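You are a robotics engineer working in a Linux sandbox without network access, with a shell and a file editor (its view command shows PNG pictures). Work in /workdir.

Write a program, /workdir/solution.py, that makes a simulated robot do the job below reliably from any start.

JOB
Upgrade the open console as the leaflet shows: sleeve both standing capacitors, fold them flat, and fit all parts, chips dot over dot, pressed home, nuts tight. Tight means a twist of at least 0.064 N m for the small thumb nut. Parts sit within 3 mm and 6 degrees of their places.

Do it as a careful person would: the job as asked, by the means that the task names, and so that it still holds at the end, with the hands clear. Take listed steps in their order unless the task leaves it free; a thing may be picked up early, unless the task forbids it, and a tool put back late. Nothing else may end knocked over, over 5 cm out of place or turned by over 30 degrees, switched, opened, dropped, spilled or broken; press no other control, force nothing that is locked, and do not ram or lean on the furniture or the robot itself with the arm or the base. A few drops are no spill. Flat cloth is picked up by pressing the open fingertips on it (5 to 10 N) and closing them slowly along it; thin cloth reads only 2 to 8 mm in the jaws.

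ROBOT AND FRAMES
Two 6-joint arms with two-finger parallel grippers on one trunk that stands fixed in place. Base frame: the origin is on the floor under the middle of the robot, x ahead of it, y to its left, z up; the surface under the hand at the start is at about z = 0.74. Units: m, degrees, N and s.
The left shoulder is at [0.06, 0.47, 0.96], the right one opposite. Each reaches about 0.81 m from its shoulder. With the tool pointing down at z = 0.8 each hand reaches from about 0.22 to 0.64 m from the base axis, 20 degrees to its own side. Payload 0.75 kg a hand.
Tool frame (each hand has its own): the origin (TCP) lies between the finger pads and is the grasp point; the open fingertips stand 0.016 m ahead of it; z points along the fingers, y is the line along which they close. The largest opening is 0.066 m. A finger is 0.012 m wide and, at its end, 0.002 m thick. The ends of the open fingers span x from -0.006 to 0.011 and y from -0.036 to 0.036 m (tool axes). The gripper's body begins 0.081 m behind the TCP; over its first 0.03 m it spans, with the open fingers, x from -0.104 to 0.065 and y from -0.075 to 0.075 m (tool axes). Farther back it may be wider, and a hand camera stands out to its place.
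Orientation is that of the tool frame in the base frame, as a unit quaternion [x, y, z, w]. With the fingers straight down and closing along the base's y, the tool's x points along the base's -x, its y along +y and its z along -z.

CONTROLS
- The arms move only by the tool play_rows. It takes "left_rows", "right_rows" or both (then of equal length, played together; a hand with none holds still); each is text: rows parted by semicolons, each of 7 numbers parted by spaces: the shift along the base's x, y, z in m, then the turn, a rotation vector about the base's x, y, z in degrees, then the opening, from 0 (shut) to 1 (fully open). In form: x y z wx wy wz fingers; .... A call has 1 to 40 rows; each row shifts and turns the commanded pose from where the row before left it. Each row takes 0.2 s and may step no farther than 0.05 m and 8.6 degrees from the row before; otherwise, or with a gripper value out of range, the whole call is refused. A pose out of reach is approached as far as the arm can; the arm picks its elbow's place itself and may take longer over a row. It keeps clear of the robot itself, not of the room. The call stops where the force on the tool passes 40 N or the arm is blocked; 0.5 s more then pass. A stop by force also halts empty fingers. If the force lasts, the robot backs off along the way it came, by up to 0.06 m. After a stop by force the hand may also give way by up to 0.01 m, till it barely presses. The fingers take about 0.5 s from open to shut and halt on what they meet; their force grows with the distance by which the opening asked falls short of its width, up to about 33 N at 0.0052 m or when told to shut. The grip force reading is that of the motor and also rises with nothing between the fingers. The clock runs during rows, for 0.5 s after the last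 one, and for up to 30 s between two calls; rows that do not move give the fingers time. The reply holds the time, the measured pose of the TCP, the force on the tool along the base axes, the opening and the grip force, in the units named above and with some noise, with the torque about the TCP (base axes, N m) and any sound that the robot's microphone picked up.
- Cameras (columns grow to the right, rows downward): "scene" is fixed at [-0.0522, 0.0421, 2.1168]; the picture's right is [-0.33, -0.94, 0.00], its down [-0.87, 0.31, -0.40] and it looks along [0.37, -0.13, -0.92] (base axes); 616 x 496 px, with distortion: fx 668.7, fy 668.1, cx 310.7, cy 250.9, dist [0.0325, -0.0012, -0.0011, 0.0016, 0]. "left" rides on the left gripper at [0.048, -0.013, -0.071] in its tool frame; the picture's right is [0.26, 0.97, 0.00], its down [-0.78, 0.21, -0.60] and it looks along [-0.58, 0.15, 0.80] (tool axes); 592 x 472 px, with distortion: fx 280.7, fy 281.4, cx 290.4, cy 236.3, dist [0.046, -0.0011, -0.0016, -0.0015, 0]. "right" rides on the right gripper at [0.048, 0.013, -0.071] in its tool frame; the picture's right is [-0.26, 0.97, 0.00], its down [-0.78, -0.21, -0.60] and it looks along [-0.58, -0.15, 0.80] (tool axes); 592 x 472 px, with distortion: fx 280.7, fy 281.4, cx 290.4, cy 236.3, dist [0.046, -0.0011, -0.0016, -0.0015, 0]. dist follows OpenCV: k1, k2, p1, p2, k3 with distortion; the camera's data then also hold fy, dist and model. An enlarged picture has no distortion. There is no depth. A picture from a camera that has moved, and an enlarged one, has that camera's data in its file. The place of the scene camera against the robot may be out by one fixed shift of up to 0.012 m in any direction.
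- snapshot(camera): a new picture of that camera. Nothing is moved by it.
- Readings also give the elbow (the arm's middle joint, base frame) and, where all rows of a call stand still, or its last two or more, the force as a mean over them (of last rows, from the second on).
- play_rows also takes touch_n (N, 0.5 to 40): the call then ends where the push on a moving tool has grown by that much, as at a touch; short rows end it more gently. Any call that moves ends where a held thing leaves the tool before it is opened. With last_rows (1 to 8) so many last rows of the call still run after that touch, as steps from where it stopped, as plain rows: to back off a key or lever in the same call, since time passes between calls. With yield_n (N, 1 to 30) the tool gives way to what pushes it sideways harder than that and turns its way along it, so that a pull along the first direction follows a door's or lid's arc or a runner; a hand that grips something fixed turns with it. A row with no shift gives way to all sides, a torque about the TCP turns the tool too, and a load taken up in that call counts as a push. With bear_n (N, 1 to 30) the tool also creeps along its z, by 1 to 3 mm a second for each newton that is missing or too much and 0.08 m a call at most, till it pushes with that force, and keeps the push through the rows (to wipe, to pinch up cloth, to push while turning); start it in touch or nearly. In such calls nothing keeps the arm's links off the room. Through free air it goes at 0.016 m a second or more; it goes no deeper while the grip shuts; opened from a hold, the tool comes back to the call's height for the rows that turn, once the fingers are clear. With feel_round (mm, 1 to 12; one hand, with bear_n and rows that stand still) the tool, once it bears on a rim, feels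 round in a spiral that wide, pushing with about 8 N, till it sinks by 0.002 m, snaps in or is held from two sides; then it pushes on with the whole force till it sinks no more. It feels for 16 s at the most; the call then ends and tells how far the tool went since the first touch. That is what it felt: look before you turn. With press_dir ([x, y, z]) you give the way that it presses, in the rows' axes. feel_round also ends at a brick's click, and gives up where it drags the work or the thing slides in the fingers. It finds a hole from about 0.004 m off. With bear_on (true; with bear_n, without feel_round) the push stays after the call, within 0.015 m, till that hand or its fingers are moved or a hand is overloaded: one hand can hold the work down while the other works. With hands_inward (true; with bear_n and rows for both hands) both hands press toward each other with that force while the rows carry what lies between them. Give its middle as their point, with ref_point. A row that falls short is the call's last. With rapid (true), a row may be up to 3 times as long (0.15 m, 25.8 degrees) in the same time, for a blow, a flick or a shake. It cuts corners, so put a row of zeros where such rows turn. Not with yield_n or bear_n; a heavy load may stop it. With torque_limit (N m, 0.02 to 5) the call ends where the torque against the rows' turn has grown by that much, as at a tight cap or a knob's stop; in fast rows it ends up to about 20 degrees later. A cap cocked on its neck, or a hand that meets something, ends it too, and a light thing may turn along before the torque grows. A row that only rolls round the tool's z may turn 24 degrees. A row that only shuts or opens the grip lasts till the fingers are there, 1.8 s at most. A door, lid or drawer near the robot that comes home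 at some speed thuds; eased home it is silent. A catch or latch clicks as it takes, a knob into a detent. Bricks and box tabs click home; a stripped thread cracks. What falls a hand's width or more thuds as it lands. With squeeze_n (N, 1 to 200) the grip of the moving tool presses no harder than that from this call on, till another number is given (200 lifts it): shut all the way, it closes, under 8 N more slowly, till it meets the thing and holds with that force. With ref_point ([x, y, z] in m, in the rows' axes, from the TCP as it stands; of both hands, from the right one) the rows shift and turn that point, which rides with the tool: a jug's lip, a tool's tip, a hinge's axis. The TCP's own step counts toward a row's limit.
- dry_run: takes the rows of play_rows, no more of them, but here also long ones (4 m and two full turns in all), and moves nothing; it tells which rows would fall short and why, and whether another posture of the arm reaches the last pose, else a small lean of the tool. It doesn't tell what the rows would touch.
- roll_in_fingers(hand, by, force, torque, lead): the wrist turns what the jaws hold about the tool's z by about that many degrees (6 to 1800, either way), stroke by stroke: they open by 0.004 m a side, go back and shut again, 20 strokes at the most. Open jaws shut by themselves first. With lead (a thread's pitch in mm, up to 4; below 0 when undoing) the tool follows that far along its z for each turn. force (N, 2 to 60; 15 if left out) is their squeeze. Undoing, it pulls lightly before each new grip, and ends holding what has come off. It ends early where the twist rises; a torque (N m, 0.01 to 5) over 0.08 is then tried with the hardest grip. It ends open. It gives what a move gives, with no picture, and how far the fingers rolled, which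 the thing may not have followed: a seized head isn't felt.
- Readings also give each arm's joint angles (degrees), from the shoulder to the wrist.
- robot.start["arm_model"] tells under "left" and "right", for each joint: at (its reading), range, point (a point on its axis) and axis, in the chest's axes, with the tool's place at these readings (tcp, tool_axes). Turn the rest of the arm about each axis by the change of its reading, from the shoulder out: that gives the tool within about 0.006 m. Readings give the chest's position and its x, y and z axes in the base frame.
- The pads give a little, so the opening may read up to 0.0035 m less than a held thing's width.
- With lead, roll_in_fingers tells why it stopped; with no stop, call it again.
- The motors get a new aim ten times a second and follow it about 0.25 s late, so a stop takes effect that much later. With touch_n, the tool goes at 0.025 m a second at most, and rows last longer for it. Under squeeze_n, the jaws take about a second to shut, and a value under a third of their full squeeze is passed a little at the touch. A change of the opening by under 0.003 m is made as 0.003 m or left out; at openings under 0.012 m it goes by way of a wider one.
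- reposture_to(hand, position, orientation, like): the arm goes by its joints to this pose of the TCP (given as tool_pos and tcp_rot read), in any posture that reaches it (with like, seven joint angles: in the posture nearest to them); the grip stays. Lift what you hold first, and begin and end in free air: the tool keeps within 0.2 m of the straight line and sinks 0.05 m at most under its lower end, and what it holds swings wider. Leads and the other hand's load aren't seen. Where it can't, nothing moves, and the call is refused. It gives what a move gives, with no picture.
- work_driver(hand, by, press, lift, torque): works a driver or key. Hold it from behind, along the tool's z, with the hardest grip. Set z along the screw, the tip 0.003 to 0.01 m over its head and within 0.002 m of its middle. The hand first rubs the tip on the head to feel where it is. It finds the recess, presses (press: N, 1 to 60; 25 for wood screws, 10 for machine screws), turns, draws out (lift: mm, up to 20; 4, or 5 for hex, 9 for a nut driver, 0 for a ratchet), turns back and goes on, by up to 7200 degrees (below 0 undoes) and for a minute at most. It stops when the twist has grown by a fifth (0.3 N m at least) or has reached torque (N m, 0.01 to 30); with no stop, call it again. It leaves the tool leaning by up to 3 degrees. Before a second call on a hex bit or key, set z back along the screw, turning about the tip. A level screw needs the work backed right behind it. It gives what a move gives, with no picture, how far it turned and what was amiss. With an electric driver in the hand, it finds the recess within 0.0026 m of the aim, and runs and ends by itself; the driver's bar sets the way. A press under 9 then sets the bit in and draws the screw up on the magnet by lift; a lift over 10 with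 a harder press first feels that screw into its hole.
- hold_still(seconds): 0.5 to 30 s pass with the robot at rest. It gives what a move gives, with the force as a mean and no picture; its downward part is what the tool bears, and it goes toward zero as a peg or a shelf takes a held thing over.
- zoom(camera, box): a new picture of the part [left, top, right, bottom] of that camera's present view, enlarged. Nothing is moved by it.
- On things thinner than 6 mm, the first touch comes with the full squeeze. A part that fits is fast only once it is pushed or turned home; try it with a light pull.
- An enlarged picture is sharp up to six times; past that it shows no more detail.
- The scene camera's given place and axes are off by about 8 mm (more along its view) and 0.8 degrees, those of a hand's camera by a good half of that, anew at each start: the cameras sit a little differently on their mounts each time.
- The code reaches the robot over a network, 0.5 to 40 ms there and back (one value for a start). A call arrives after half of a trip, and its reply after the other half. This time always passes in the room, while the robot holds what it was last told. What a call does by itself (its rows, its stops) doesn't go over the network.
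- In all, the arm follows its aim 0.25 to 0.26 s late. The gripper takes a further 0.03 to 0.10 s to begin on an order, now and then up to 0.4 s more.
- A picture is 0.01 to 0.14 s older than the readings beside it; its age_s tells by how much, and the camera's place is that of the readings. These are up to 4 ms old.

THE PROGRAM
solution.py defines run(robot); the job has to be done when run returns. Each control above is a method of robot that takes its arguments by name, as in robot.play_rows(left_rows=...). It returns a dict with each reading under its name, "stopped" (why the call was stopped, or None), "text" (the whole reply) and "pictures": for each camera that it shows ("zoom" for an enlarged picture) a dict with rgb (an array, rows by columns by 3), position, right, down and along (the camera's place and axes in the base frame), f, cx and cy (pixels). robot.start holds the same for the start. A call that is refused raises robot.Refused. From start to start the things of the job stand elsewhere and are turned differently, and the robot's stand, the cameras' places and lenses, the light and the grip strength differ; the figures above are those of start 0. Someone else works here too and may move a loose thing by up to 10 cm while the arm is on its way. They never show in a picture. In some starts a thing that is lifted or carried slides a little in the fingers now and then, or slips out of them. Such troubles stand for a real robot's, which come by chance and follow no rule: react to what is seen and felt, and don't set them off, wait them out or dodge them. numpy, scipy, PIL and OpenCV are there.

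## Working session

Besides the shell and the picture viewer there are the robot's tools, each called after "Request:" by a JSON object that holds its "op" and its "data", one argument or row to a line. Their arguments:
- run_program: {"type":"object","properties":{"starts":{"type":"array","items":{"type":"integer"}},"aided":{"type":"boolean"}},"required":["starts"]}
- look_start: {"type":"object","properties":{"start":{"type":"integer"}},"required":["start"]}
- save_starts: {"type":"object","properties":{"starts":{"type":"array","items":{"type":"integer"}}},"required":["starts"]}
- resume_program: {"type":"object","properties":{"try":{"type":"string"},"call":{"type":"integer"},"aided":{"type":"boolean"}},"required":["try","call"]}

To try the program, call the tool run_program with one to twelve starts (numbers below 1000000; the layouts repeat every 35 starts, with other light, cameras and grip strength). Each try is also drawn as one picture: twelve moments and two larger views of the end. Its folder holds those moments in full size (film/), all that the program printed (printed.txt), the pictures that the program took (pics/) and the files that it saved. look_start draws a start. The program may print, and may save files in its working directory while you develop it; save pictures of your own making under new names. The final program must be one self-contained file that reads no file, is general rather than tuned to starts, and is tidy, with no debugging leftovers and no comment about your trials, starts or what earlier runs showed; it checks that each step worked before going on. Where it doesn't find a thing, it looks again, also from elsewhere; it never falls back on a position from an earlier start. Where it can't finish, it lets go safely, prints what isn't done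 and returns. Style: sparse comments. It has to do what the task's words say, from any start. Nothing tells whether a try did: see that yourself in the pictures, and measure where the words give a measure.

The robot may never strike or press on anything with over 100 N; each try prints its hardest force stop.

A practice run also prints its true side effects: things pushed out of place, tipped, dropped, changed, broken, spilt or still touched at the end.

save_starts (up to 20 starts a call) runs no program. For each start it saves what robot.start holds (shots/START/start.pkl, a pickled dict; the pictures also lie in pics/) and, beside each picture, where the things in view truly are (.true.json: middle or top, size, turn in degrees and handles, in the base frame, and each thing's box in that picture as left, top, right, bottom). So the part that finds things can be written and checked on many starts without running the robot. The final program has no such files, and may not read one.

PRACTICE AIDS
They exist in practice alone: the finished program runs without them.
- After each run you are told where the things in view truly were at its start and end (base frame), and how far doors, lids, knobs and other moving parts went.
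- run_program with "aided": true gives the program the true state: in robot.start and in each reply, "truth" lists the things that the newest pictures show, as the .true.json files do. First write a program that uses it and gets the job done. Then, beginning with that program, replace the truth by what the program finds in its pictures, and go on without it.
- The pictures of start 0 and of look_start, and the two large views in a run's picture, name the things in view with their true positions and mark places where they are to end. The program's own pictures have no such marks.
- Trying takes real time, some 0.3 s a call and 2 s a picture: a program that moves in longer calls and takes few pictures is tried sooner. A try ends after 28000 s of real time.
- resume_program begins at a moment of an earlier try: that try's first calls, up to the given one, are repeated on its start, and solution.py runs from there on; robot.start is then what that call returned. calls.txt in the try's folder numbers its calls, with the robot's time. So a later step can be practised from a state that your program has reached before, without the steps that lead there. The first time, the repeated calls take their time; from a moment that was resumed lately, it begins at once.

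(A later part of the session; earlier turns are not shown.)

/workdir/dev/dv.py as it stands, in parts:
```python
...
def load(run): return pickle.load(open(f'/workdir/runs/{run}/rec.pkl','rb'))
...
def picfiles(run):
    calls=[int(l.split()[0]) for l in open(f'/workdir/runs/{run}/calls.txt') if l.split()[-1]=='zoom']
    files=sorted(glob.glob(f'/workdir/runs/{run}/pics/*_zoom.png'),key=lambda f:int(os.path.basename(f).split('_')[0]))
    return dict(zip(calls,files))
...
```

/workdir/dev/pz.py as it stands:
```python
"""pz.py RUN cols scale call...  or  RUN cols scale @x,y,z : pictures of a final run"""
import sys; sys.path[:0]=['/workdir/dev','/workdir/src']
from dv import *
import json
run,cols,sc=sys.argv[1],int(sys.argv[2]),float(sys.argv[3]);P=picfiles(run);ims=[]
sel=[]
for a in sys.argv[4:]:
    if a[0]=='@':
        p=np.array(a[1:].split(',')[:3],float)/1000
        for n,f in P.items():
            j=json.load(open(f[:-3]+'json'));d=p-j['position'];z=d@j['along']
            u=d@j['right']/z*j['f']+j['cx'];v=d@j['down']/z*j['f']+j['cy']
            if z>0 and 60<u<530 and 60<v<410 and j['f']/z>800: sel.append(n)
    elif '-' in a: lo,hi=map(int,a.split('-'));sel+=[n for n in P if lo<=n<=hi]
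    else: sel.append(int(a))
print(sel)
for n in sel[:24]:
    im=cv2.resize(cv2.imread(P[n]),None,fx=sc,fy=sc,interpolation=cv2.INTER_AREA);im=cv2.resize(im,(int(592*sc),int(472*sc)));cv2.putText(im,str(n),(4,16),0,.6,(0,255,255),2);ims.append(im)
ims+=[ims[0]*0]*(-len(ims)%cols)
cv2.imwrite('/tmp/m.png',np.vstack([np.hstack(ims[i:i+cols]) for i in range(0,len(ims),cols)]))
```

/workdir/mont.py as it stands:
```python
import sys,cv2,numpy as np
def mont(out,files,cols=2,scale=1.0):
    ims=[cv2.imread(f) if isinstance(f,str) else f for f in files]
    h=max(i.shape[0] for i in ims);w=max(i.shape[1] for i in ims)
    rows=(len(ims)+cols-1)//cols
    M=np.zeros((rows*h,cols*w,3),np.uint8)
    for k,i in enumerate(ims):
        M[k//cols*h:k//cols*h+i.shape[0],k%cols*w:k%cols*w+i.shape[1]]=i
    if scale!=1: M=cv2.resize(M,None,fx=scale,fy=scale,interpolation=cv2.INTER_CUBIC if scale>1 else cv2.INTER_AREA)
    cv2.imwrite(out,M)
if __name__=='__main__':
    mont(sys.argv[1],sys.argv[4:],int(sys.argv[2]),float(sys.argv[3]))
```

View /tmp/m.png

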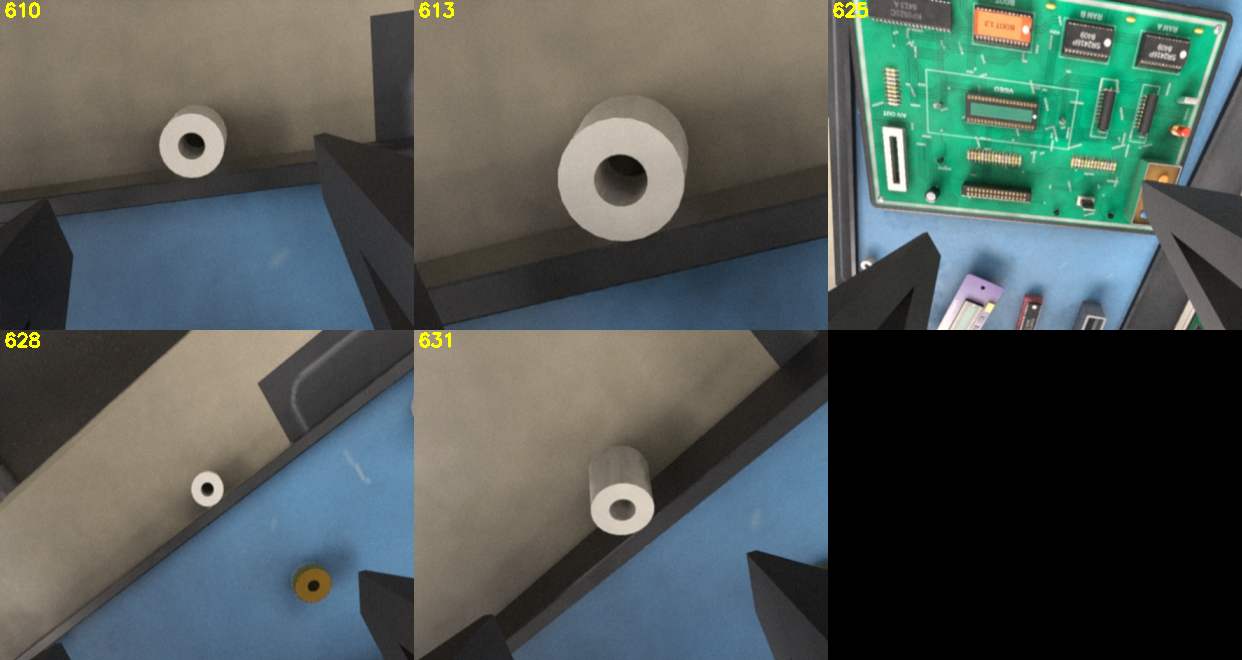

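```bash
cd /workdir; python3 mont.py /tmp/m.png 3 0.8 runs/024_start443/film/{00,02,03,04,05,06,07,08,11}_*.png; cat > dev/t83.py <<'E'
import sys; sys.path[:0]=['/workdir/dev','/workdir/src']
from dv import *
import json
run=sys.argv[1];P=picfiles(run);T={int(l.split()[0]):float(l.split()[1]) for l in open(f'/workdir/runs/{run}/calls.txt') if l.split()[0].isdigit()}
for n,f in P.items():
    j=json.load(open(f[:-3]+'json'));im=cv2.imread(f).astype(float)
    g=(im[...,1]>1.25*im[...,2]+10)&(im[...,1]>1.08*im[...,0]+3)
    if g.mean()>.3:
        p=np.array(j['position']);H,W=g.shape
        d=np.array(j['along'])+np.array(j['right'])*(W/2-j['cx'])/j['f']+np.array(j['down'])*(H/2-j['cy'])/j['f'];q=p+d*(0.77-p[2])/d[2]
        print(n,int(T.get(n,0)),np.round(q[:2]*1000).astype(int).tolist(),end=' | ')
E
python3 dev/t83.py 024_start443
```

```text
20 35 [442, -60] | 23 41 [465, -35] | 26 47 [447, -72] | 29 52 [451, -102] | 32 55 [447, -87] | 45 85 [450, -3] | 51 95 [512, -28] | 54 101 [527, 12] | 93 153 [623, -74] | 96 156 [507, -72] | 214 357 [491, -32] | 228 375 [500, -97] | 339 552 [620, -35] | 347 564 [597, -41] | 350 567 [568, -42] | 358 579 [563, -45] | 380 622 [458, -34] | 384 624 [455, -25] | 392 637 [488, -102] | 416 673 [459, -32] | 420 676 [456, -25] | 438 696 [453, -18] | 441 698 [459, -32] | 487 777 [506, 3] | 488 777 [506, -1] | 491 779 [505, 2] | 492 780 [505, 0] | 510 801 [506, 0] | 513 807 [511, 12] | 568 899 [571, -3] | 569 900 [571, 1] | 572 902 [573, -1] | 573 902 [572, 2] | 592 932 [572, 3] | 595 936 [569, -1] | 625 983 [500, -98] | 643 1016 [536, -28] | 644 1016 [517, -45] | 647 1019 [529, -34] | 648 1019 [518, -45] | 664 1033 [511, -49] | 665 1034 [513, -47] | 670 1039 [513, -48] | 690 1080 [440, -50] | 691 1080 [424, -62] | 694 1083 [439, -49] | 695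 1083 [423, -62] | 709 1096 [422, -62] | 710 1096 [423, -60] | 715 1103 [424, -61] | 781 1210 [500, -51] | 785 1214 [499, -50] | 804 1244 [500, -54] | 813 1259 [498, -55] | 820 1273 [497, -57] | 827 1286 [497, -57] | 834 1299 [497, -57] | 841 1312 [498, -58] | 861 1352 [499, -100] | 896 1404 [497, -99] | 913 1428 [496, -100] | 960 1505 [411, -137] | 969 1522 [410, -136] | 976 1535 [410, -137] | 983 1549 [409, -137] | 990 1562 [409, -137] | 997 1576 [408, -138] | 1028 1624 [406, -134] | 1048 1653 [406, -132] | 1074 1691 [473, -120] | 1078 1693 [473, -119] | 1203 1890 [548, -185] | 1204 1890 [550, -170] | 1207 1893 [549, -181] | 1208 1894 [549, -170] | 1225 1909 [549, -169] | 1226 1910 [549, -170] | 1231 1916 [550, -169] | 1313 2017 [552, -168] | 1316 2021 [481, -188] | 
```

View /tmp/m.png

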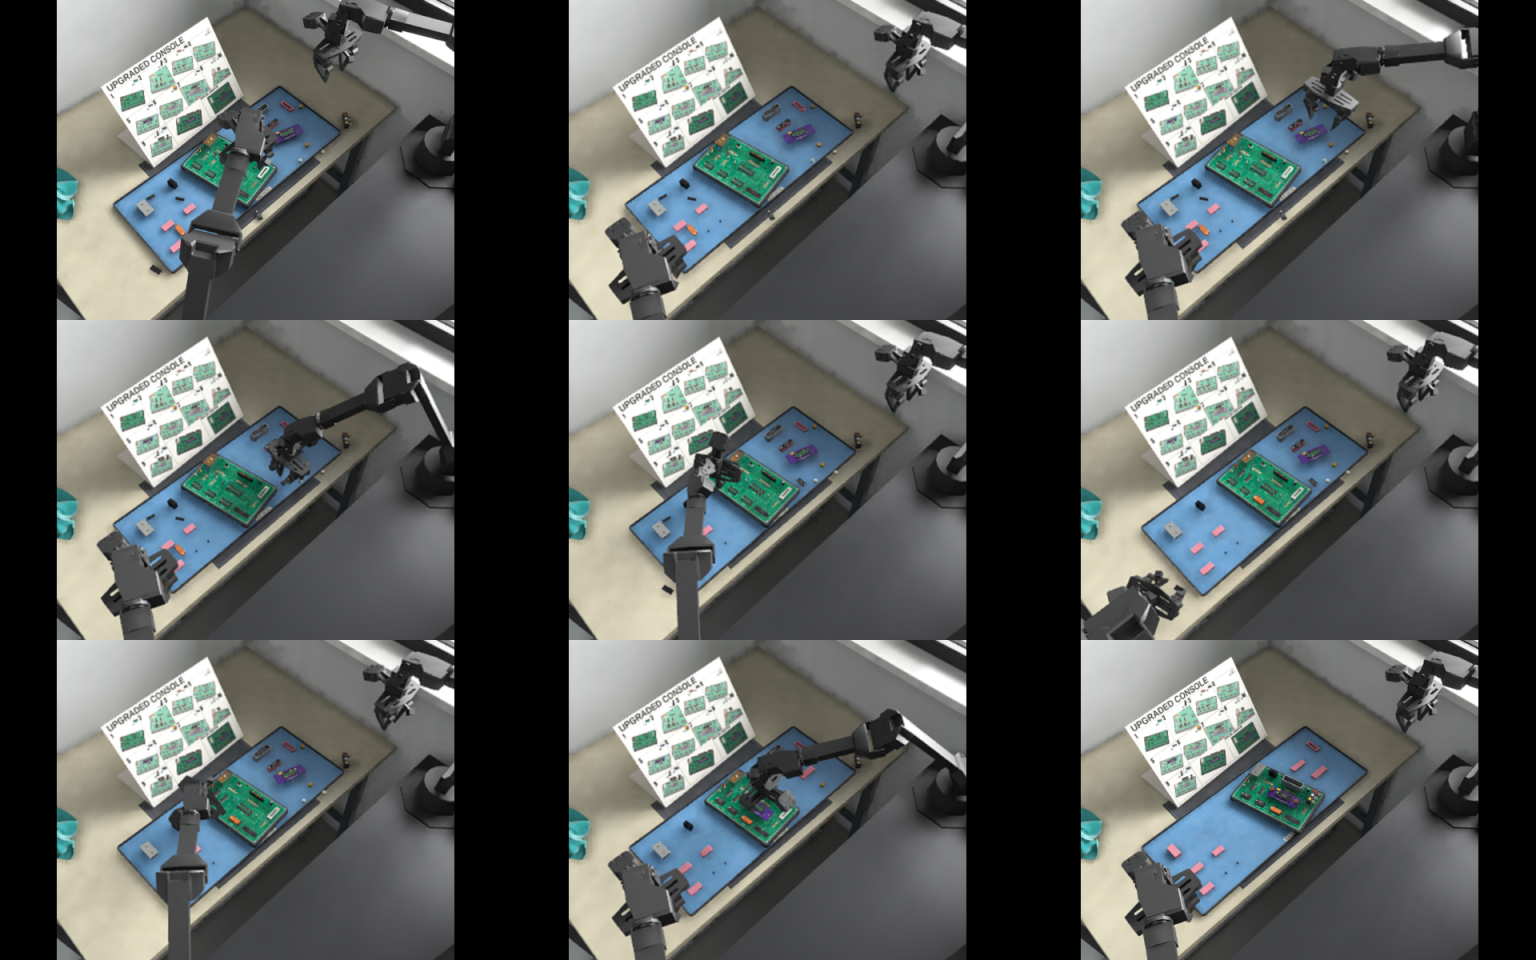

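```bash
cd /workdir; sed -n '826,862p' runs/024_start443/calls.txt | tr '\n' ';'; python3 dev/pz.py 024_start443 3 0.7 827-862; python3 - <<'E'
import sys; sys.path[:0]=['/workdir/dev','/workdir/src']
from dv import *
import json
P=picfiles('024_start443')
for n,f in P.items():
    if 800<=n<=862:
        j=json.load(open(f[:-3]+'json'));print(n,np.round(np.array(j['position'])*1000,1),np.round(j['along'],2))
E
```

```text
826 1286.0 s hold_still;827 1286.0 s zoom;828 1287.2 s play_rows;829 1289.1 s play_rows;830 1292.9 s play_rows;831 1294.4 s play_rows;832 1298.2 s play_rows;833 1299.2 s hold_still;834 1299.3 s zoom;835 1300.5 s play_rows;836 1302.6 s play_rows;837 1306.4 s play_rows;838 1307.5 s play_rows;839 1311.3 s play_rows;840 1312.3 s hold_still;841 1312.4 s zoom;842 1314.6 s play_rows;843 1315.8 s play_rows;844 1317.3 s play_rows;845 1318.4 s play_rows;846 1320.1 s play_rows;847 1321.2 s hold_still;848 1321.2 s zoom;849 1323.7 s reposture_to;850 1324.9 s play_rows;851 1325.9 s hold_still;852 1326.0 s zoom;853 1333.9 s play_rows;854 1334.9 s hold_still;855 1335.0 s zoom;856 1339.4 s play_rows;857 1340.5 s hold_still;858 1340.5 s zoom;859 1351.2 s play_rows;860 1352.3 s hold_still;861 1352.3 s zoom;862 1353.5 s play_rows;[827, 834, 841, 848, 852, 855, 858, 861]
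804 [542.4 -68.3 894.4] [-0.49  0.13 -0.86]
813 [543.7 -68.8 873.6] [-0.48  0.13 -0.86]
820 [541.8 -69.9 872.4] [-0.49  0.13 -0.86]
827 [541.6 -70.2 870.9] [-0.48  0.13 -0.86]
834 [541.9 -71.1 871.8] [-0.49  0.13 -0.86]
841 [536.2 -67.3 871. ] [-0.5   0.14 -0.86]
848 [ 499.4  -56.7 1028.4] [-0.43 -0.07 -0.9 ]
852 [ 499.2  -56.5 1027.4] [-0.43 -0.08 -0.9 ]
855 [ 398.4 -103.5 1133.9] [ 0.59 -0.04 -0.81]
858 [ 534.1  -91.3 1022.3] [-0.31 -0.44 -0.84]
861 [ 542.9 -102.8  898.3] [-0.48  0.04 -0.88]
```

View /tmp/m.png

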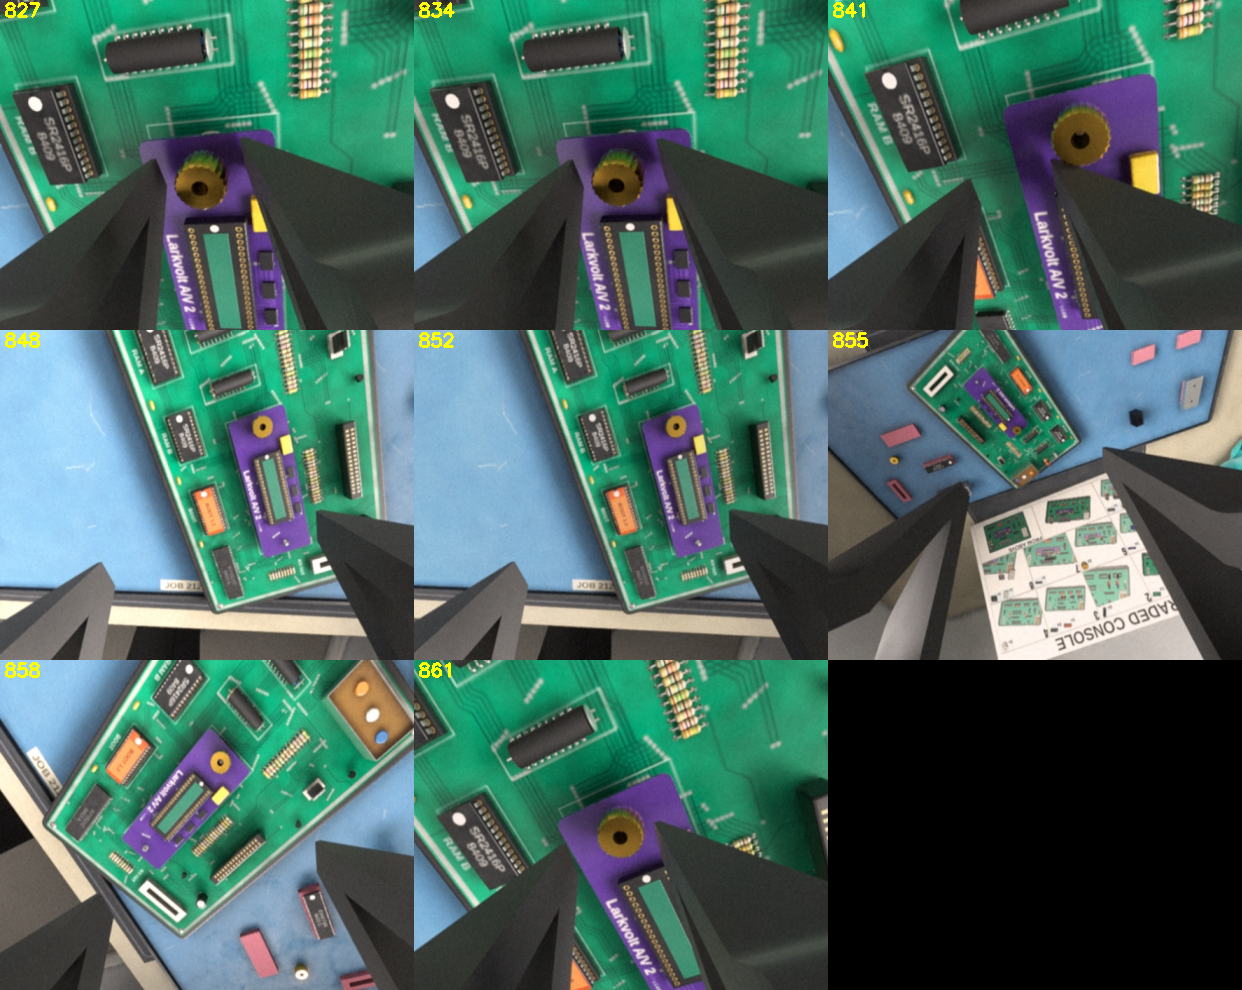

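```bash
cd /workdir; python3 - <<'E'
import sys; sys.path[:0]=['/workdir/dev','/workdir/src']
from dv import *
import json
P=picfiles('024_start443')
for n,(u,v) in {827:(200,187),834:(204,185),841:(252,140),848:(262,97),852:(262,97),858:(220,102),861:(206,175)}.items():
    f=P[n];j=json.load(open(f[:-3]+'json'));H,W=cv2.imread(f).shape[:2]
    u,v=u/414*W,v/330*H;p=np.array(j['position'])
    d=np.array(j['along'])+np.array(j['right'])*(u-j['cx'])/j['f']+np.array(j['down'])*(v-j['cy'])/j['f']
    print(n,(W,H),np.round(1000*(p+d*(0.793-p[2])/d[2]),1))
E
grep -n "def send" -A48 src/d_arm.py; grep -n "def rise" -A14 src/d_arm.py; grep -n "remap" -B8 -A6 src/*.py | head -80
```

```text
827 (592, 476) [500.7 -57.9 793. ]
834 (592, 476) [501.2 -59.2 793. ]
841 (592, 476) [513.  -71.4 793. ]
848 (592, 476) [ 507.9 -104.2  793. ]
852 (592, 476) [ 507.7 -104.8  793. ]
858 (592, 476) [ 508.  -105.9  793. ]
861 (592, 476) [503.4 -99.8 793. ]
162:    def send(self, aims, pace=1.0, rest=0, **options):
163-        """Plays rows through the commanded poses; pace is the share of the longest allowed row."""
164-        rows = []
165-        for M in aims:
166-            move, turn = M[:3, 3] - self.aim[:3, 3], rotvec(M[:3, :3] @ self.aim[:3, :3].T) / DEG
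167-            n = int(max(norm(move) / 49, norm(turn) / 8.5) / pace) + 1
168-            rows += [np.r_[move / 1000, turn] / n] * n
169-            self.aim = M
170-        rows += [np.zeros(6)] * rest
171-        for first in range(0, len(rows), 40):
172-            text = ';'.join(' '.join(f'{v:.6f}' for v in (*row, np.clip(self.opening / JAWS, 0, 1))) for row in rows[first:first + 40])
173-            self.note(self.robot.play_rows(**{self.side + '_rows': text}, **options))
174-            if self.reply['stopped'] or 'out of reach' in self.reply['text']:
175-                self.lose_aim()
176-                self.slipped |= 'left the tool' in self.reply['text']
177-                raise Trouble(self.reply['stopped'] or 'out of reach')
178-
179-    def through(self, qs, pace=1.0, rest=1, learn=1.0):
180-        """Moves through joint poses, leading each joint by its friction; learn is the weight on a miss in height."""
181-        aims, far = [], np.max(np.abs(qs[-1] - self.goal)) > 6 * DEG
182-        self.trim *= np.clip(1.2 - np.max(np.abs(qs[-1] - self.goal)) / (20 * DEG), 0, 1)
183-        for q in qs:
184-            way = np.clip((q - self.goal) / (0.12 * DEG), -1, 1)
185-            self.slack = self.slack + np.abs(way) * (np.sign(way) - self.slack)
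186-            self.goal = q
187-            aims.append(self.command())
188-        self.send(aims, pace, rest)
189-        if learn is not None:
190-            self.correct(0.8 if far else 0.55, learn)
191-
192-    def tip_jacobian(self):
193-        J = self.chain.jacobian(self.q)
194-        J[:3] += np.cross(J[3:].T, TIP * self.chain.tool(self.q)[:3, 2]).T
195-        return J
196-
197-    def correct(self, gain, height=1.0, rest=1.0):
198-        """Trims the command against what the fingertips miss of their goal, mostly with the wrist."""
199-        J = self.tip_jacobian()
200-        miss = np.clip(J @ (self.goal - self.q), -5, 5) * [rest, rest, height, rest, rest, rest]
201-        ready = (np.array([0.12, 0.3, 0.1, 0.5, 0.5, 0.5]) * DEG) ** 2
202-        tolerance = np.diag(np.array([0.25, 0.25, 1.2, 0.4 * DEG, 0.4 * DEG, 0.3 * DEG]) ** 2)
203-        self.trim = np.clip(self.trim + gain * ready * (J.T @ np.linalg.solve(J * ready @ J.T + tolerance, miss)),
204-                            -2 * DEG, 2 * DEG)
205-
206-    def command(self, extra=0.0):
207-        return self.chain.tool(self.chain.lead(self.goal, self.slack) + self.trim + extra)
208-
209-    def sway(self, radius):
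210-        """Circles the fingertips twice, by the joints that have little friction."""
231:    def rise(self, height):
232-        goal = shift(0, 0, height) @ self.tool
233-        if self.reaches(self.solve(goal), -3 * DEG):
234-            self.line(goal, learn=None)
235-        else:
236-            self.through([self.q + np.array([0, -1, 0, 0, 1, 0]) * height / 480], learn=None)
237-
238-    def roll(self, q, to, pace=2.7, rest=1, **options):
239-        """Holds the arm at q and rolls the hand, which shakes the friction off the other joints."""
240-        turn = to - self.goal[5]
241-        n = int(abs(turn) / (8.5 * pace * DEG)) + 1
242-        self.goal, self.slack = np.r_[q[:5], self.goal[5]], np.zeros(6)
243-        aims = [self.command() @ pose(rot(EZ, turn * k / n)) for k in range(n + 1)]
244-        self.goal[5] = to
245-        self.send(aims, pace + 0.01, rest, **options)
src/b_shape.py-213-        h, w = self.blocked.shape
src/b_shape.py-214-        x, y = u[..., 0], u[..., 1]
src/b_shape.py-215-        inside = (x > border) & (x < w - 1 - border) & (y > border) & (y < h - 1 - border)
src/b_shape.py-216-        return inside & (self.blocked[np.clip(y, 0, h - 1).astype(int), np.clip(x, 0, w - 1).astype(int)] == 0)
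src/b_shape.py-217-
src/b_shape.py-218-
src/b_shape.py-219-def sample(image, u):
src/b_shape.py-220-    u = u.astype(np.float32)
src/b_shape.py:221:    return cv2.remap(image, u[..., 0], u[..., 1], cv2.INTER_LINEAR, borderMode=cv2.BORDER_REPLICATE)
src/b_shape.py-222-
src/b_shape.py-223-
src/b_shape.py-224-def project_edges(view, local, P, along, out):
src/b_shape.py-225-    """Pixels of edge points and their outward normals in the picture; local is the shape's pose in the camera."""
src/b_shape.py-226-    c = apply(local, P)
src/b_shape.py-227-    u = view.pixel(c)
```

```bash
cd /workdir; cat > dev/t84.py <<'E'
import sys; sys.path[:0]=['/workdir/dev','/workdir/src']
from dv import *
import json
def times(run): return {int(l.split()[0]):float(l.split()[1]) for l in open(f'/workdir/runs/{run}/calls.txt') if l.split()[0].isdigit()}
def tile(f,txt,sc):
    im=cv2.resize(cv2.imread(f),(int(592*sc),int(472*sc)),interpolation=cv2.INTER_AREA);cv2.putText(im,txt,(4,16),0,.55,(0,255,255),2);return im
def save(ims,cols,name):
    ims+=[ims[0]*0]*(-len(ims)%cols);cv2.imwrite(name,np.vstack([np.hstack(ims[i:i+cols]) for i in range(0,len(ims),cols)]))
ims=[]
for s in (439,440,443,445,455,457,459,461,463,466,469,472):
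    run=f'024_start{s}';P=picfiles(run);n=sorted(P)[-1]
    ims.append(tile(P[n],f'{s} #{n}',.7))
save(ims,4,'/tmp/m.png')
ims=[]
for s,t in ((440,1442),(463,1194),(466,1257),(472,1248),(461,904),(463,781),(469,1013)):
    run=f'024_start{s}';P=picfiles(run);T=times(run);ns=sorted(P)
    k=max(i for i,n in enumerate(ns) if T.get(n,0)<t)
    ims+=[tile(P[n],f'{s} {T[n]:.0f}s',.45) for n in ns[k-1:k+4]]
    print(s,t,[(n,T[n]) for n in T if t-8<T[n]<t+4])
save(ims,5,'/tmp/m2.png')
E
python3 dev/t84.py
```

```text
440 1442 [(924, 1434.8), (925, 1436.3), (926, 1437.7), (927, 1439.2), (928, 1440.7), (929, 1442.0), (930, 1443.2), (931, 1444.5), (932, 1445.3)]
463 1194 [(806, 1186.5), (807, 1188.0), (808, 1189.6), (809, 1190.9), (810, 1192.5), (811, 1194.2), (812, 1195.4), (813, 1196.8), (814, 1197.7)]
466 1257 [(839, 1249.2), (840, 1250.7), (841, 1252.1), (842, 1253.6), (843, 1255.3), (844, 1256.7), (845, 1257.6), (846, 1258.9), (847, 1259.8)]
472 1248 [(849, 1240.2), (850, 1241.8), (851, 1243.1), (852, 1244.6), (853, 1246.2), (854, 1247.6), (855, 1248.5), (856, 1250.0), (857, 1250.9)]
461 904 [(609, 896.4), (610, 897.5), (611, 898.5), (612, 899.5), (613, 899.5), (614, 899.9), (615, 901.1), (616, 904.2), (617, 905.1), (618, 906.8), (619, 907.9), (620, 907.9)]
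463 781 [(546, 773.6), (547, 774.5), (548, 775.6), (549, 776.6), (550, 777.6), (551, 777.7), (552, 778.0), (553, 779.2), (554, 781.0), (555, 781.9), (556, 783.5), (557, 784.5), (558, 784.5)]
469 1013 [(701, 1005.3), (702, 1012.8), (703, 1013.7), (704, 1016.6)]
```

View /tmp/m.png

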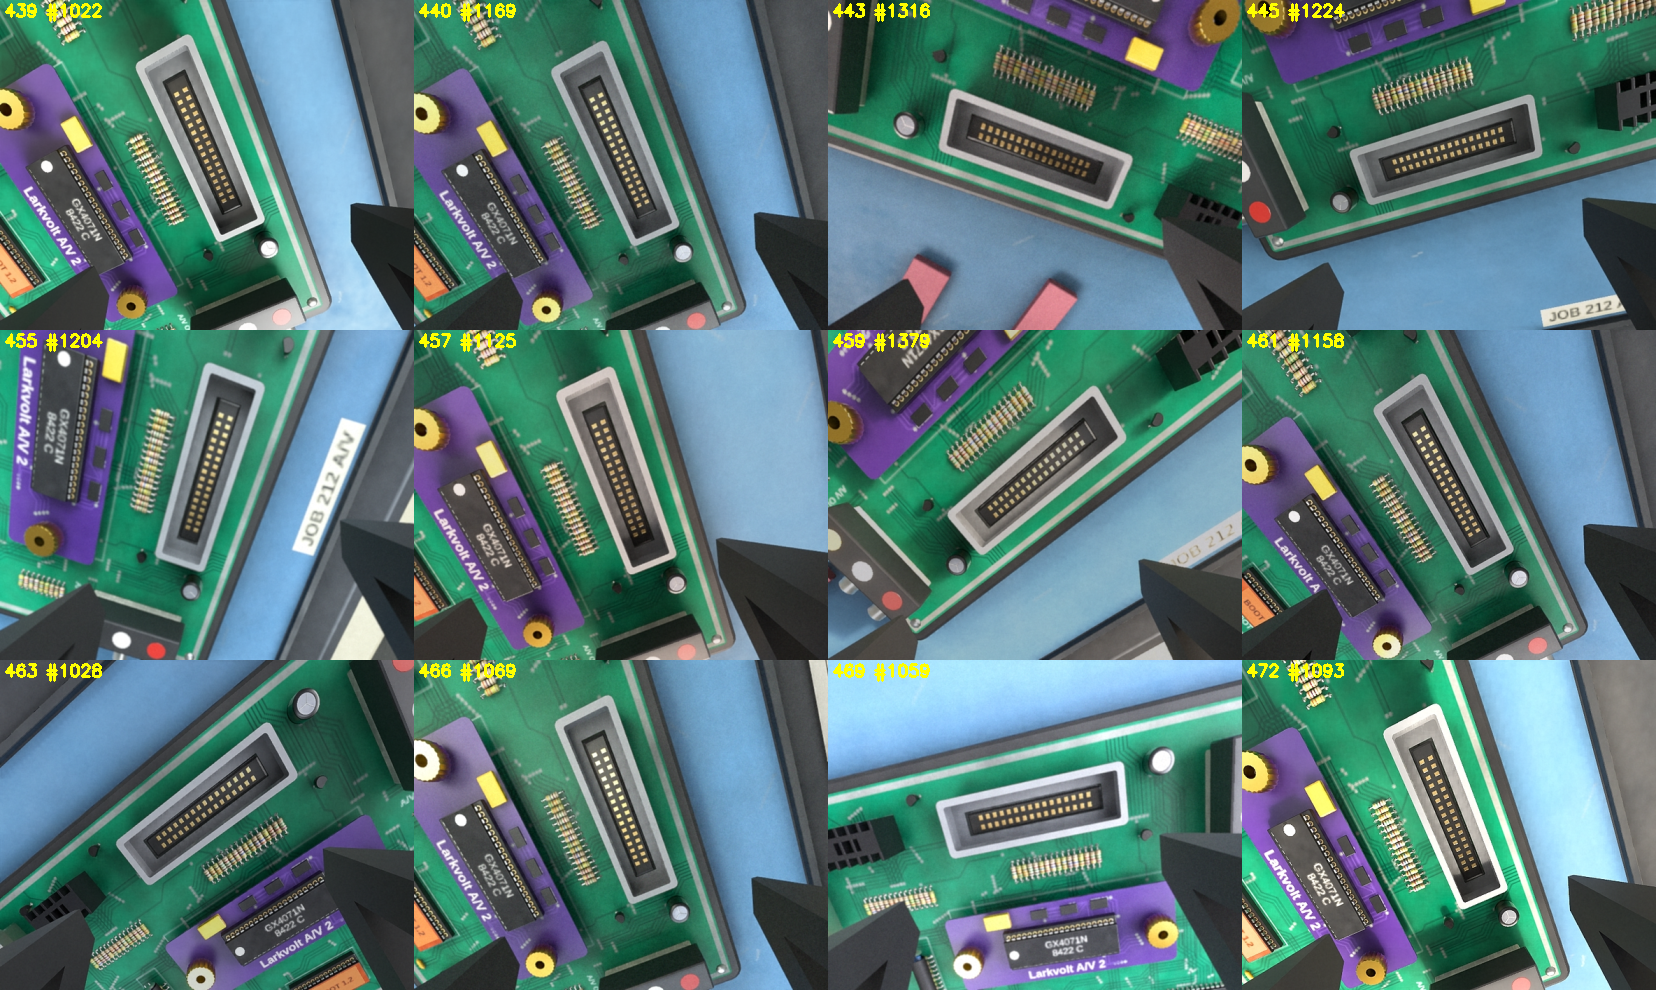

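View /tmp/m2.png

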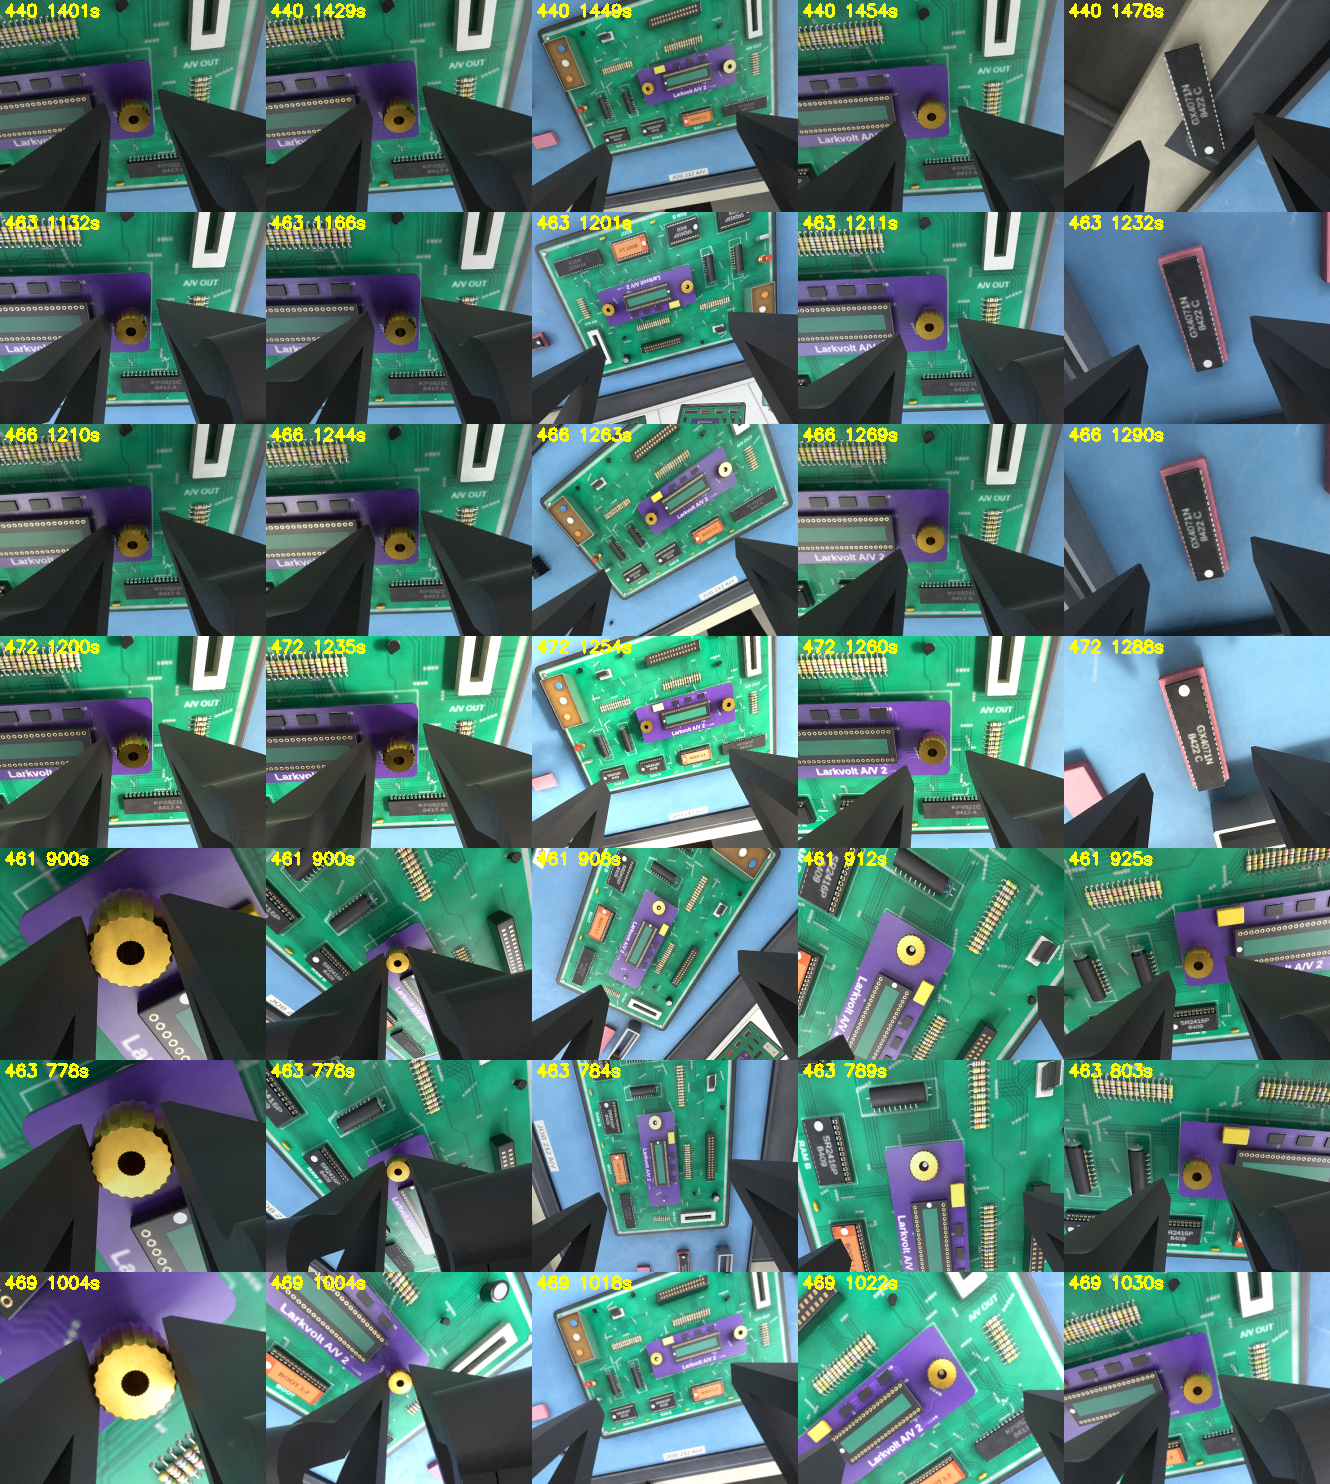

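```bash
cd /workdir; python3 - <<'E'
import sys; sys.path[:0]=['/workdir/dev','/workdir/src']
from dv import *
import json,glob
def shots(run,p,after):
    P=picfiles(run);out=[]
    T={int(l.split()[0]):float(l.split()[1]) for l in open(f'/workdir/runs/{run}/calls.txt') if l.split()[0].isdigit()}
    for n,f in P.items():
        j=json.load(open(f[:-3]+'json'));d=np.array(p)/1000-j['position'];z=d@j['along']
        u=d@j['right']/z*j['f']+j['cx'];v=d@j['down']/z*j['f']+j['cy']
        if z>0 and 50<u<540 and 40<v<300 and T.get(n,0)>after: out.append((n,f,T[n]))
    return out
ims=[]
for run,p,after in (('024_start439',(415,-21,772),610),('024_start459',(513,-29,772),770)):
    S=shots(run,p,after)
    for n,f,t in (S[0],S[len(S)//2],S[-1]):
        im=cv2.resize(cv2.imread(f),(500,400));cv2.putText(im,f'{run[-3:]} {t:.0f}s',(4,16),0,.6,(0,255,255),2);ims.append(im)
cv2.imwrite('/tmp/m.png',np.vstack([np.hstack(ims[:3]),np.hstack(ims[3:])]))
ims=[]
for f in sorted(glob.glob('runs/024_start*/film/11_*.png')):
    im=cv2.resize(cv2.imread(f),(420,336));cv2.putText(im,f[14:17],(4,16),0,.6,(0,255,255),2);ims.append(im)
cv2.imwrite('/tmp/m2.png',np.vstack([np.hstack(ims[i:i+4]) for i in (0,4,8)]))
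E
grep -n "#" solution.py | cut -c1-170; grep -nE "open\(|spy|import " solution.py; cmp solution.py runs/024_start472/solution.py && echo "identical to the tried program"
```

```text
14:# Lengths are in millimetres and angles in radians; only the robot's controls use metres and degrees.
82:# ---------------------------------------------------------------- shapes and pictures
445:# ---------------------------------------------------------------- the fingers as their own camera sees them
446:# Points of the finger on the tool's +y side, with y counted from half the opening.
483:# ---------------------------------------------------------------- the console
484:# Console frame: origin under its middle, x along it towards the A/V socket, y towards the cartridge slot.
542:# ---------------------------------------------------------------- the tray
543:# Tray frame: origin on its floor, in the middle.
556:# The leaflet's frame lies at the middle of its foot; its three lowest drawings span these stretches of y.
567:# ---------------------------------------------------------------- the parts
568:# Each part's frame lies at the middle of its foot, with the console's axes once it is fitted.
722:# ---------------------------------------------------------------- kinematics
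723:# Joint vector: heading, shoulder, elbow, forearm roll, wrist pitch, hand roll.
1071:# ---------------------------------------------------------------- room for the hand
1089:# Heights that mark where the hand may never be, and where it may pass but not stop.
1230:# ---------------------------------------------------------------- the bench
1433:# ---------------------------------------------------------------- telling the parts from the bench
1435:# Colours are red over green, blue over green and brightness, all as logarithms.
1445:# For each ground: its colour, how much darker a shadow makes it, and how well it tells the light.
1631:            # The shadow of the tray's rim goes on beyond the ends, but a part does not.
1810:# ---------------------------------------------------------------- looking for parts
2046:# ---------------------------------------------------------------- choosing how to hold a part
2190:        # A hold by the edges would also pinch what lies under the card.
2216:# ---------------------------------------------------------------- picking and placing
2478:# ---------------------------------------------------------------- the job
2480:# Heights over its seat: where a part first meets the console, where it stops unforced, and below which it is in.
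2577:            # A nut that has caught the thread stays behind under a light pull.
2724:                # A stroke that is cut short or drags the console may have met the end of the thread, so the next one is slow.
2728:                # Friction in the arm can pass for a tight nut, but hardly again right after a new grip.
2871:        # Nothing snaps on the heat sink and the guide, so they are checked last; what is missing gets a second turn.
2:import contextlib
3:import functools
4:import itertools
5:import re
7:import cv2
8:import numpy as np
9:from scipy.optimize import linear_sum_assignment, linprog
10:from scipy.spatial.transform import Rotation
identical to the tried program
```

View /tmp/m.png

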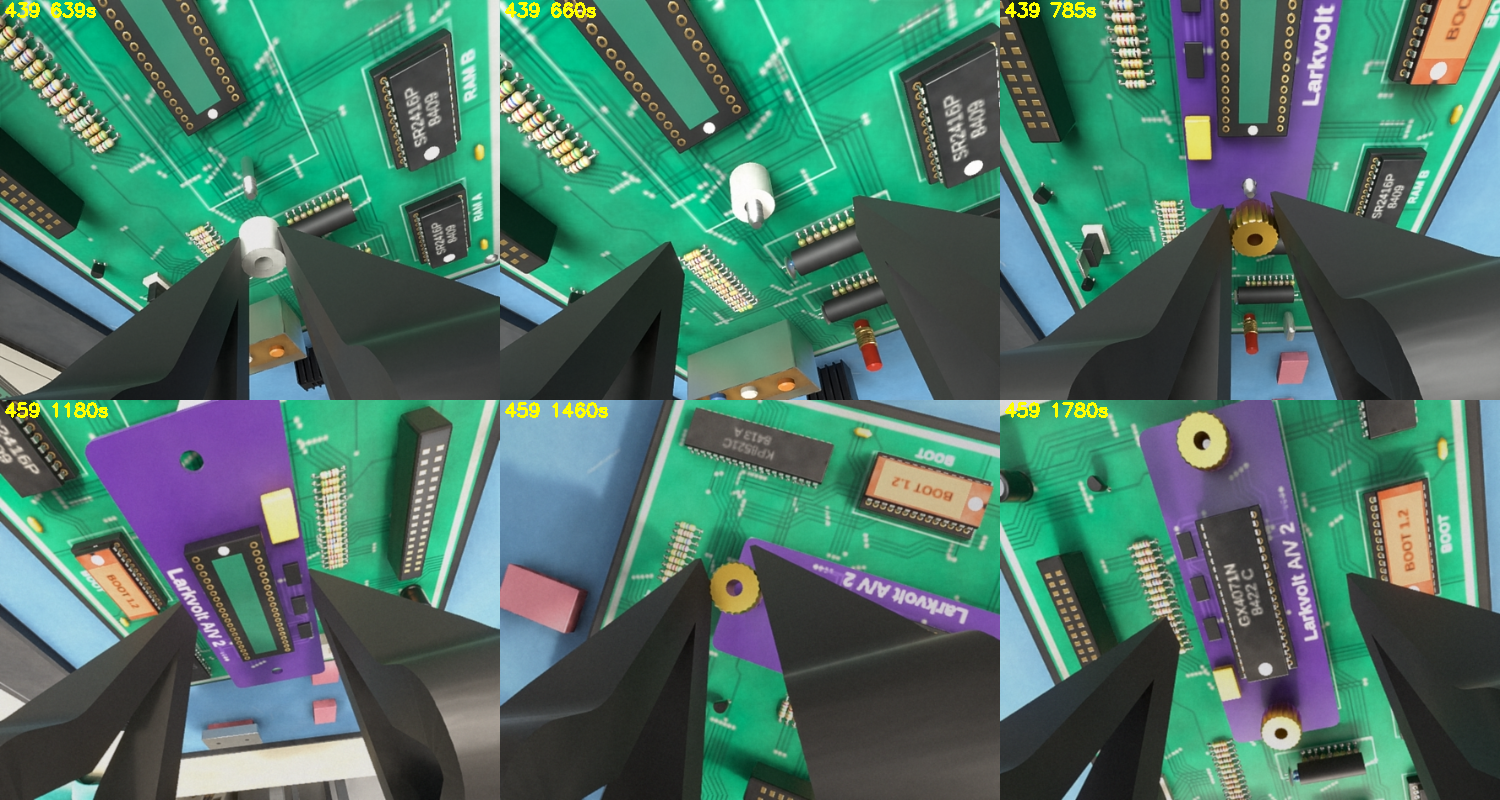

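View /tmp/m2.png

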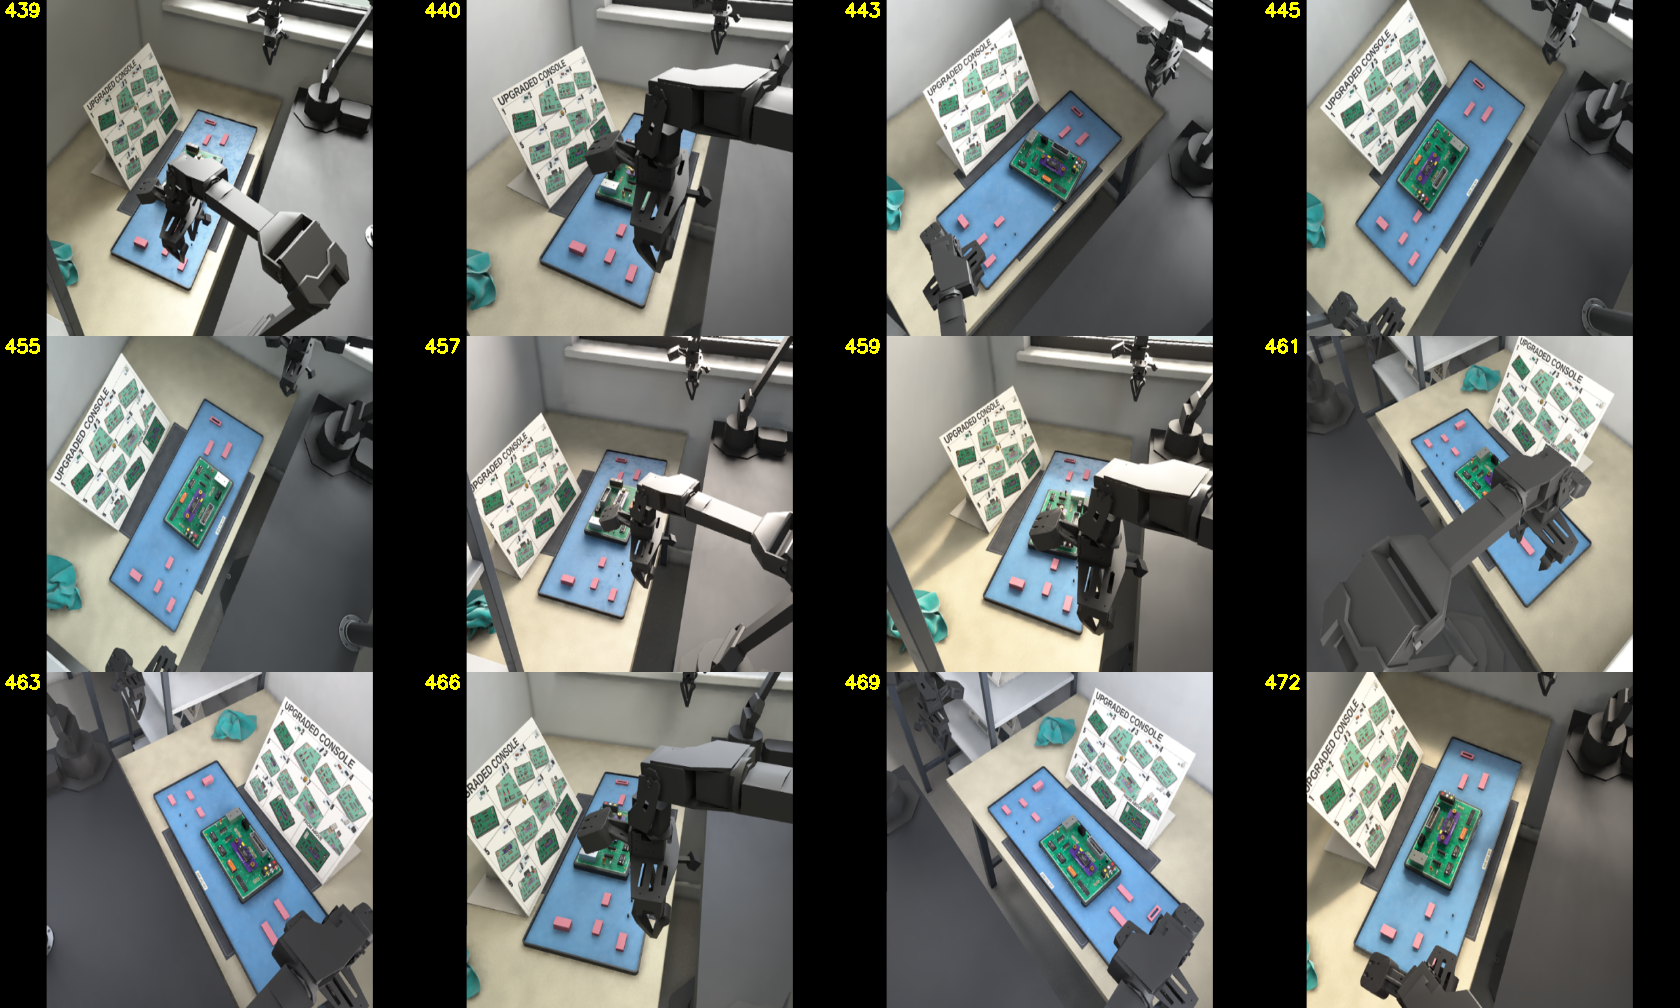

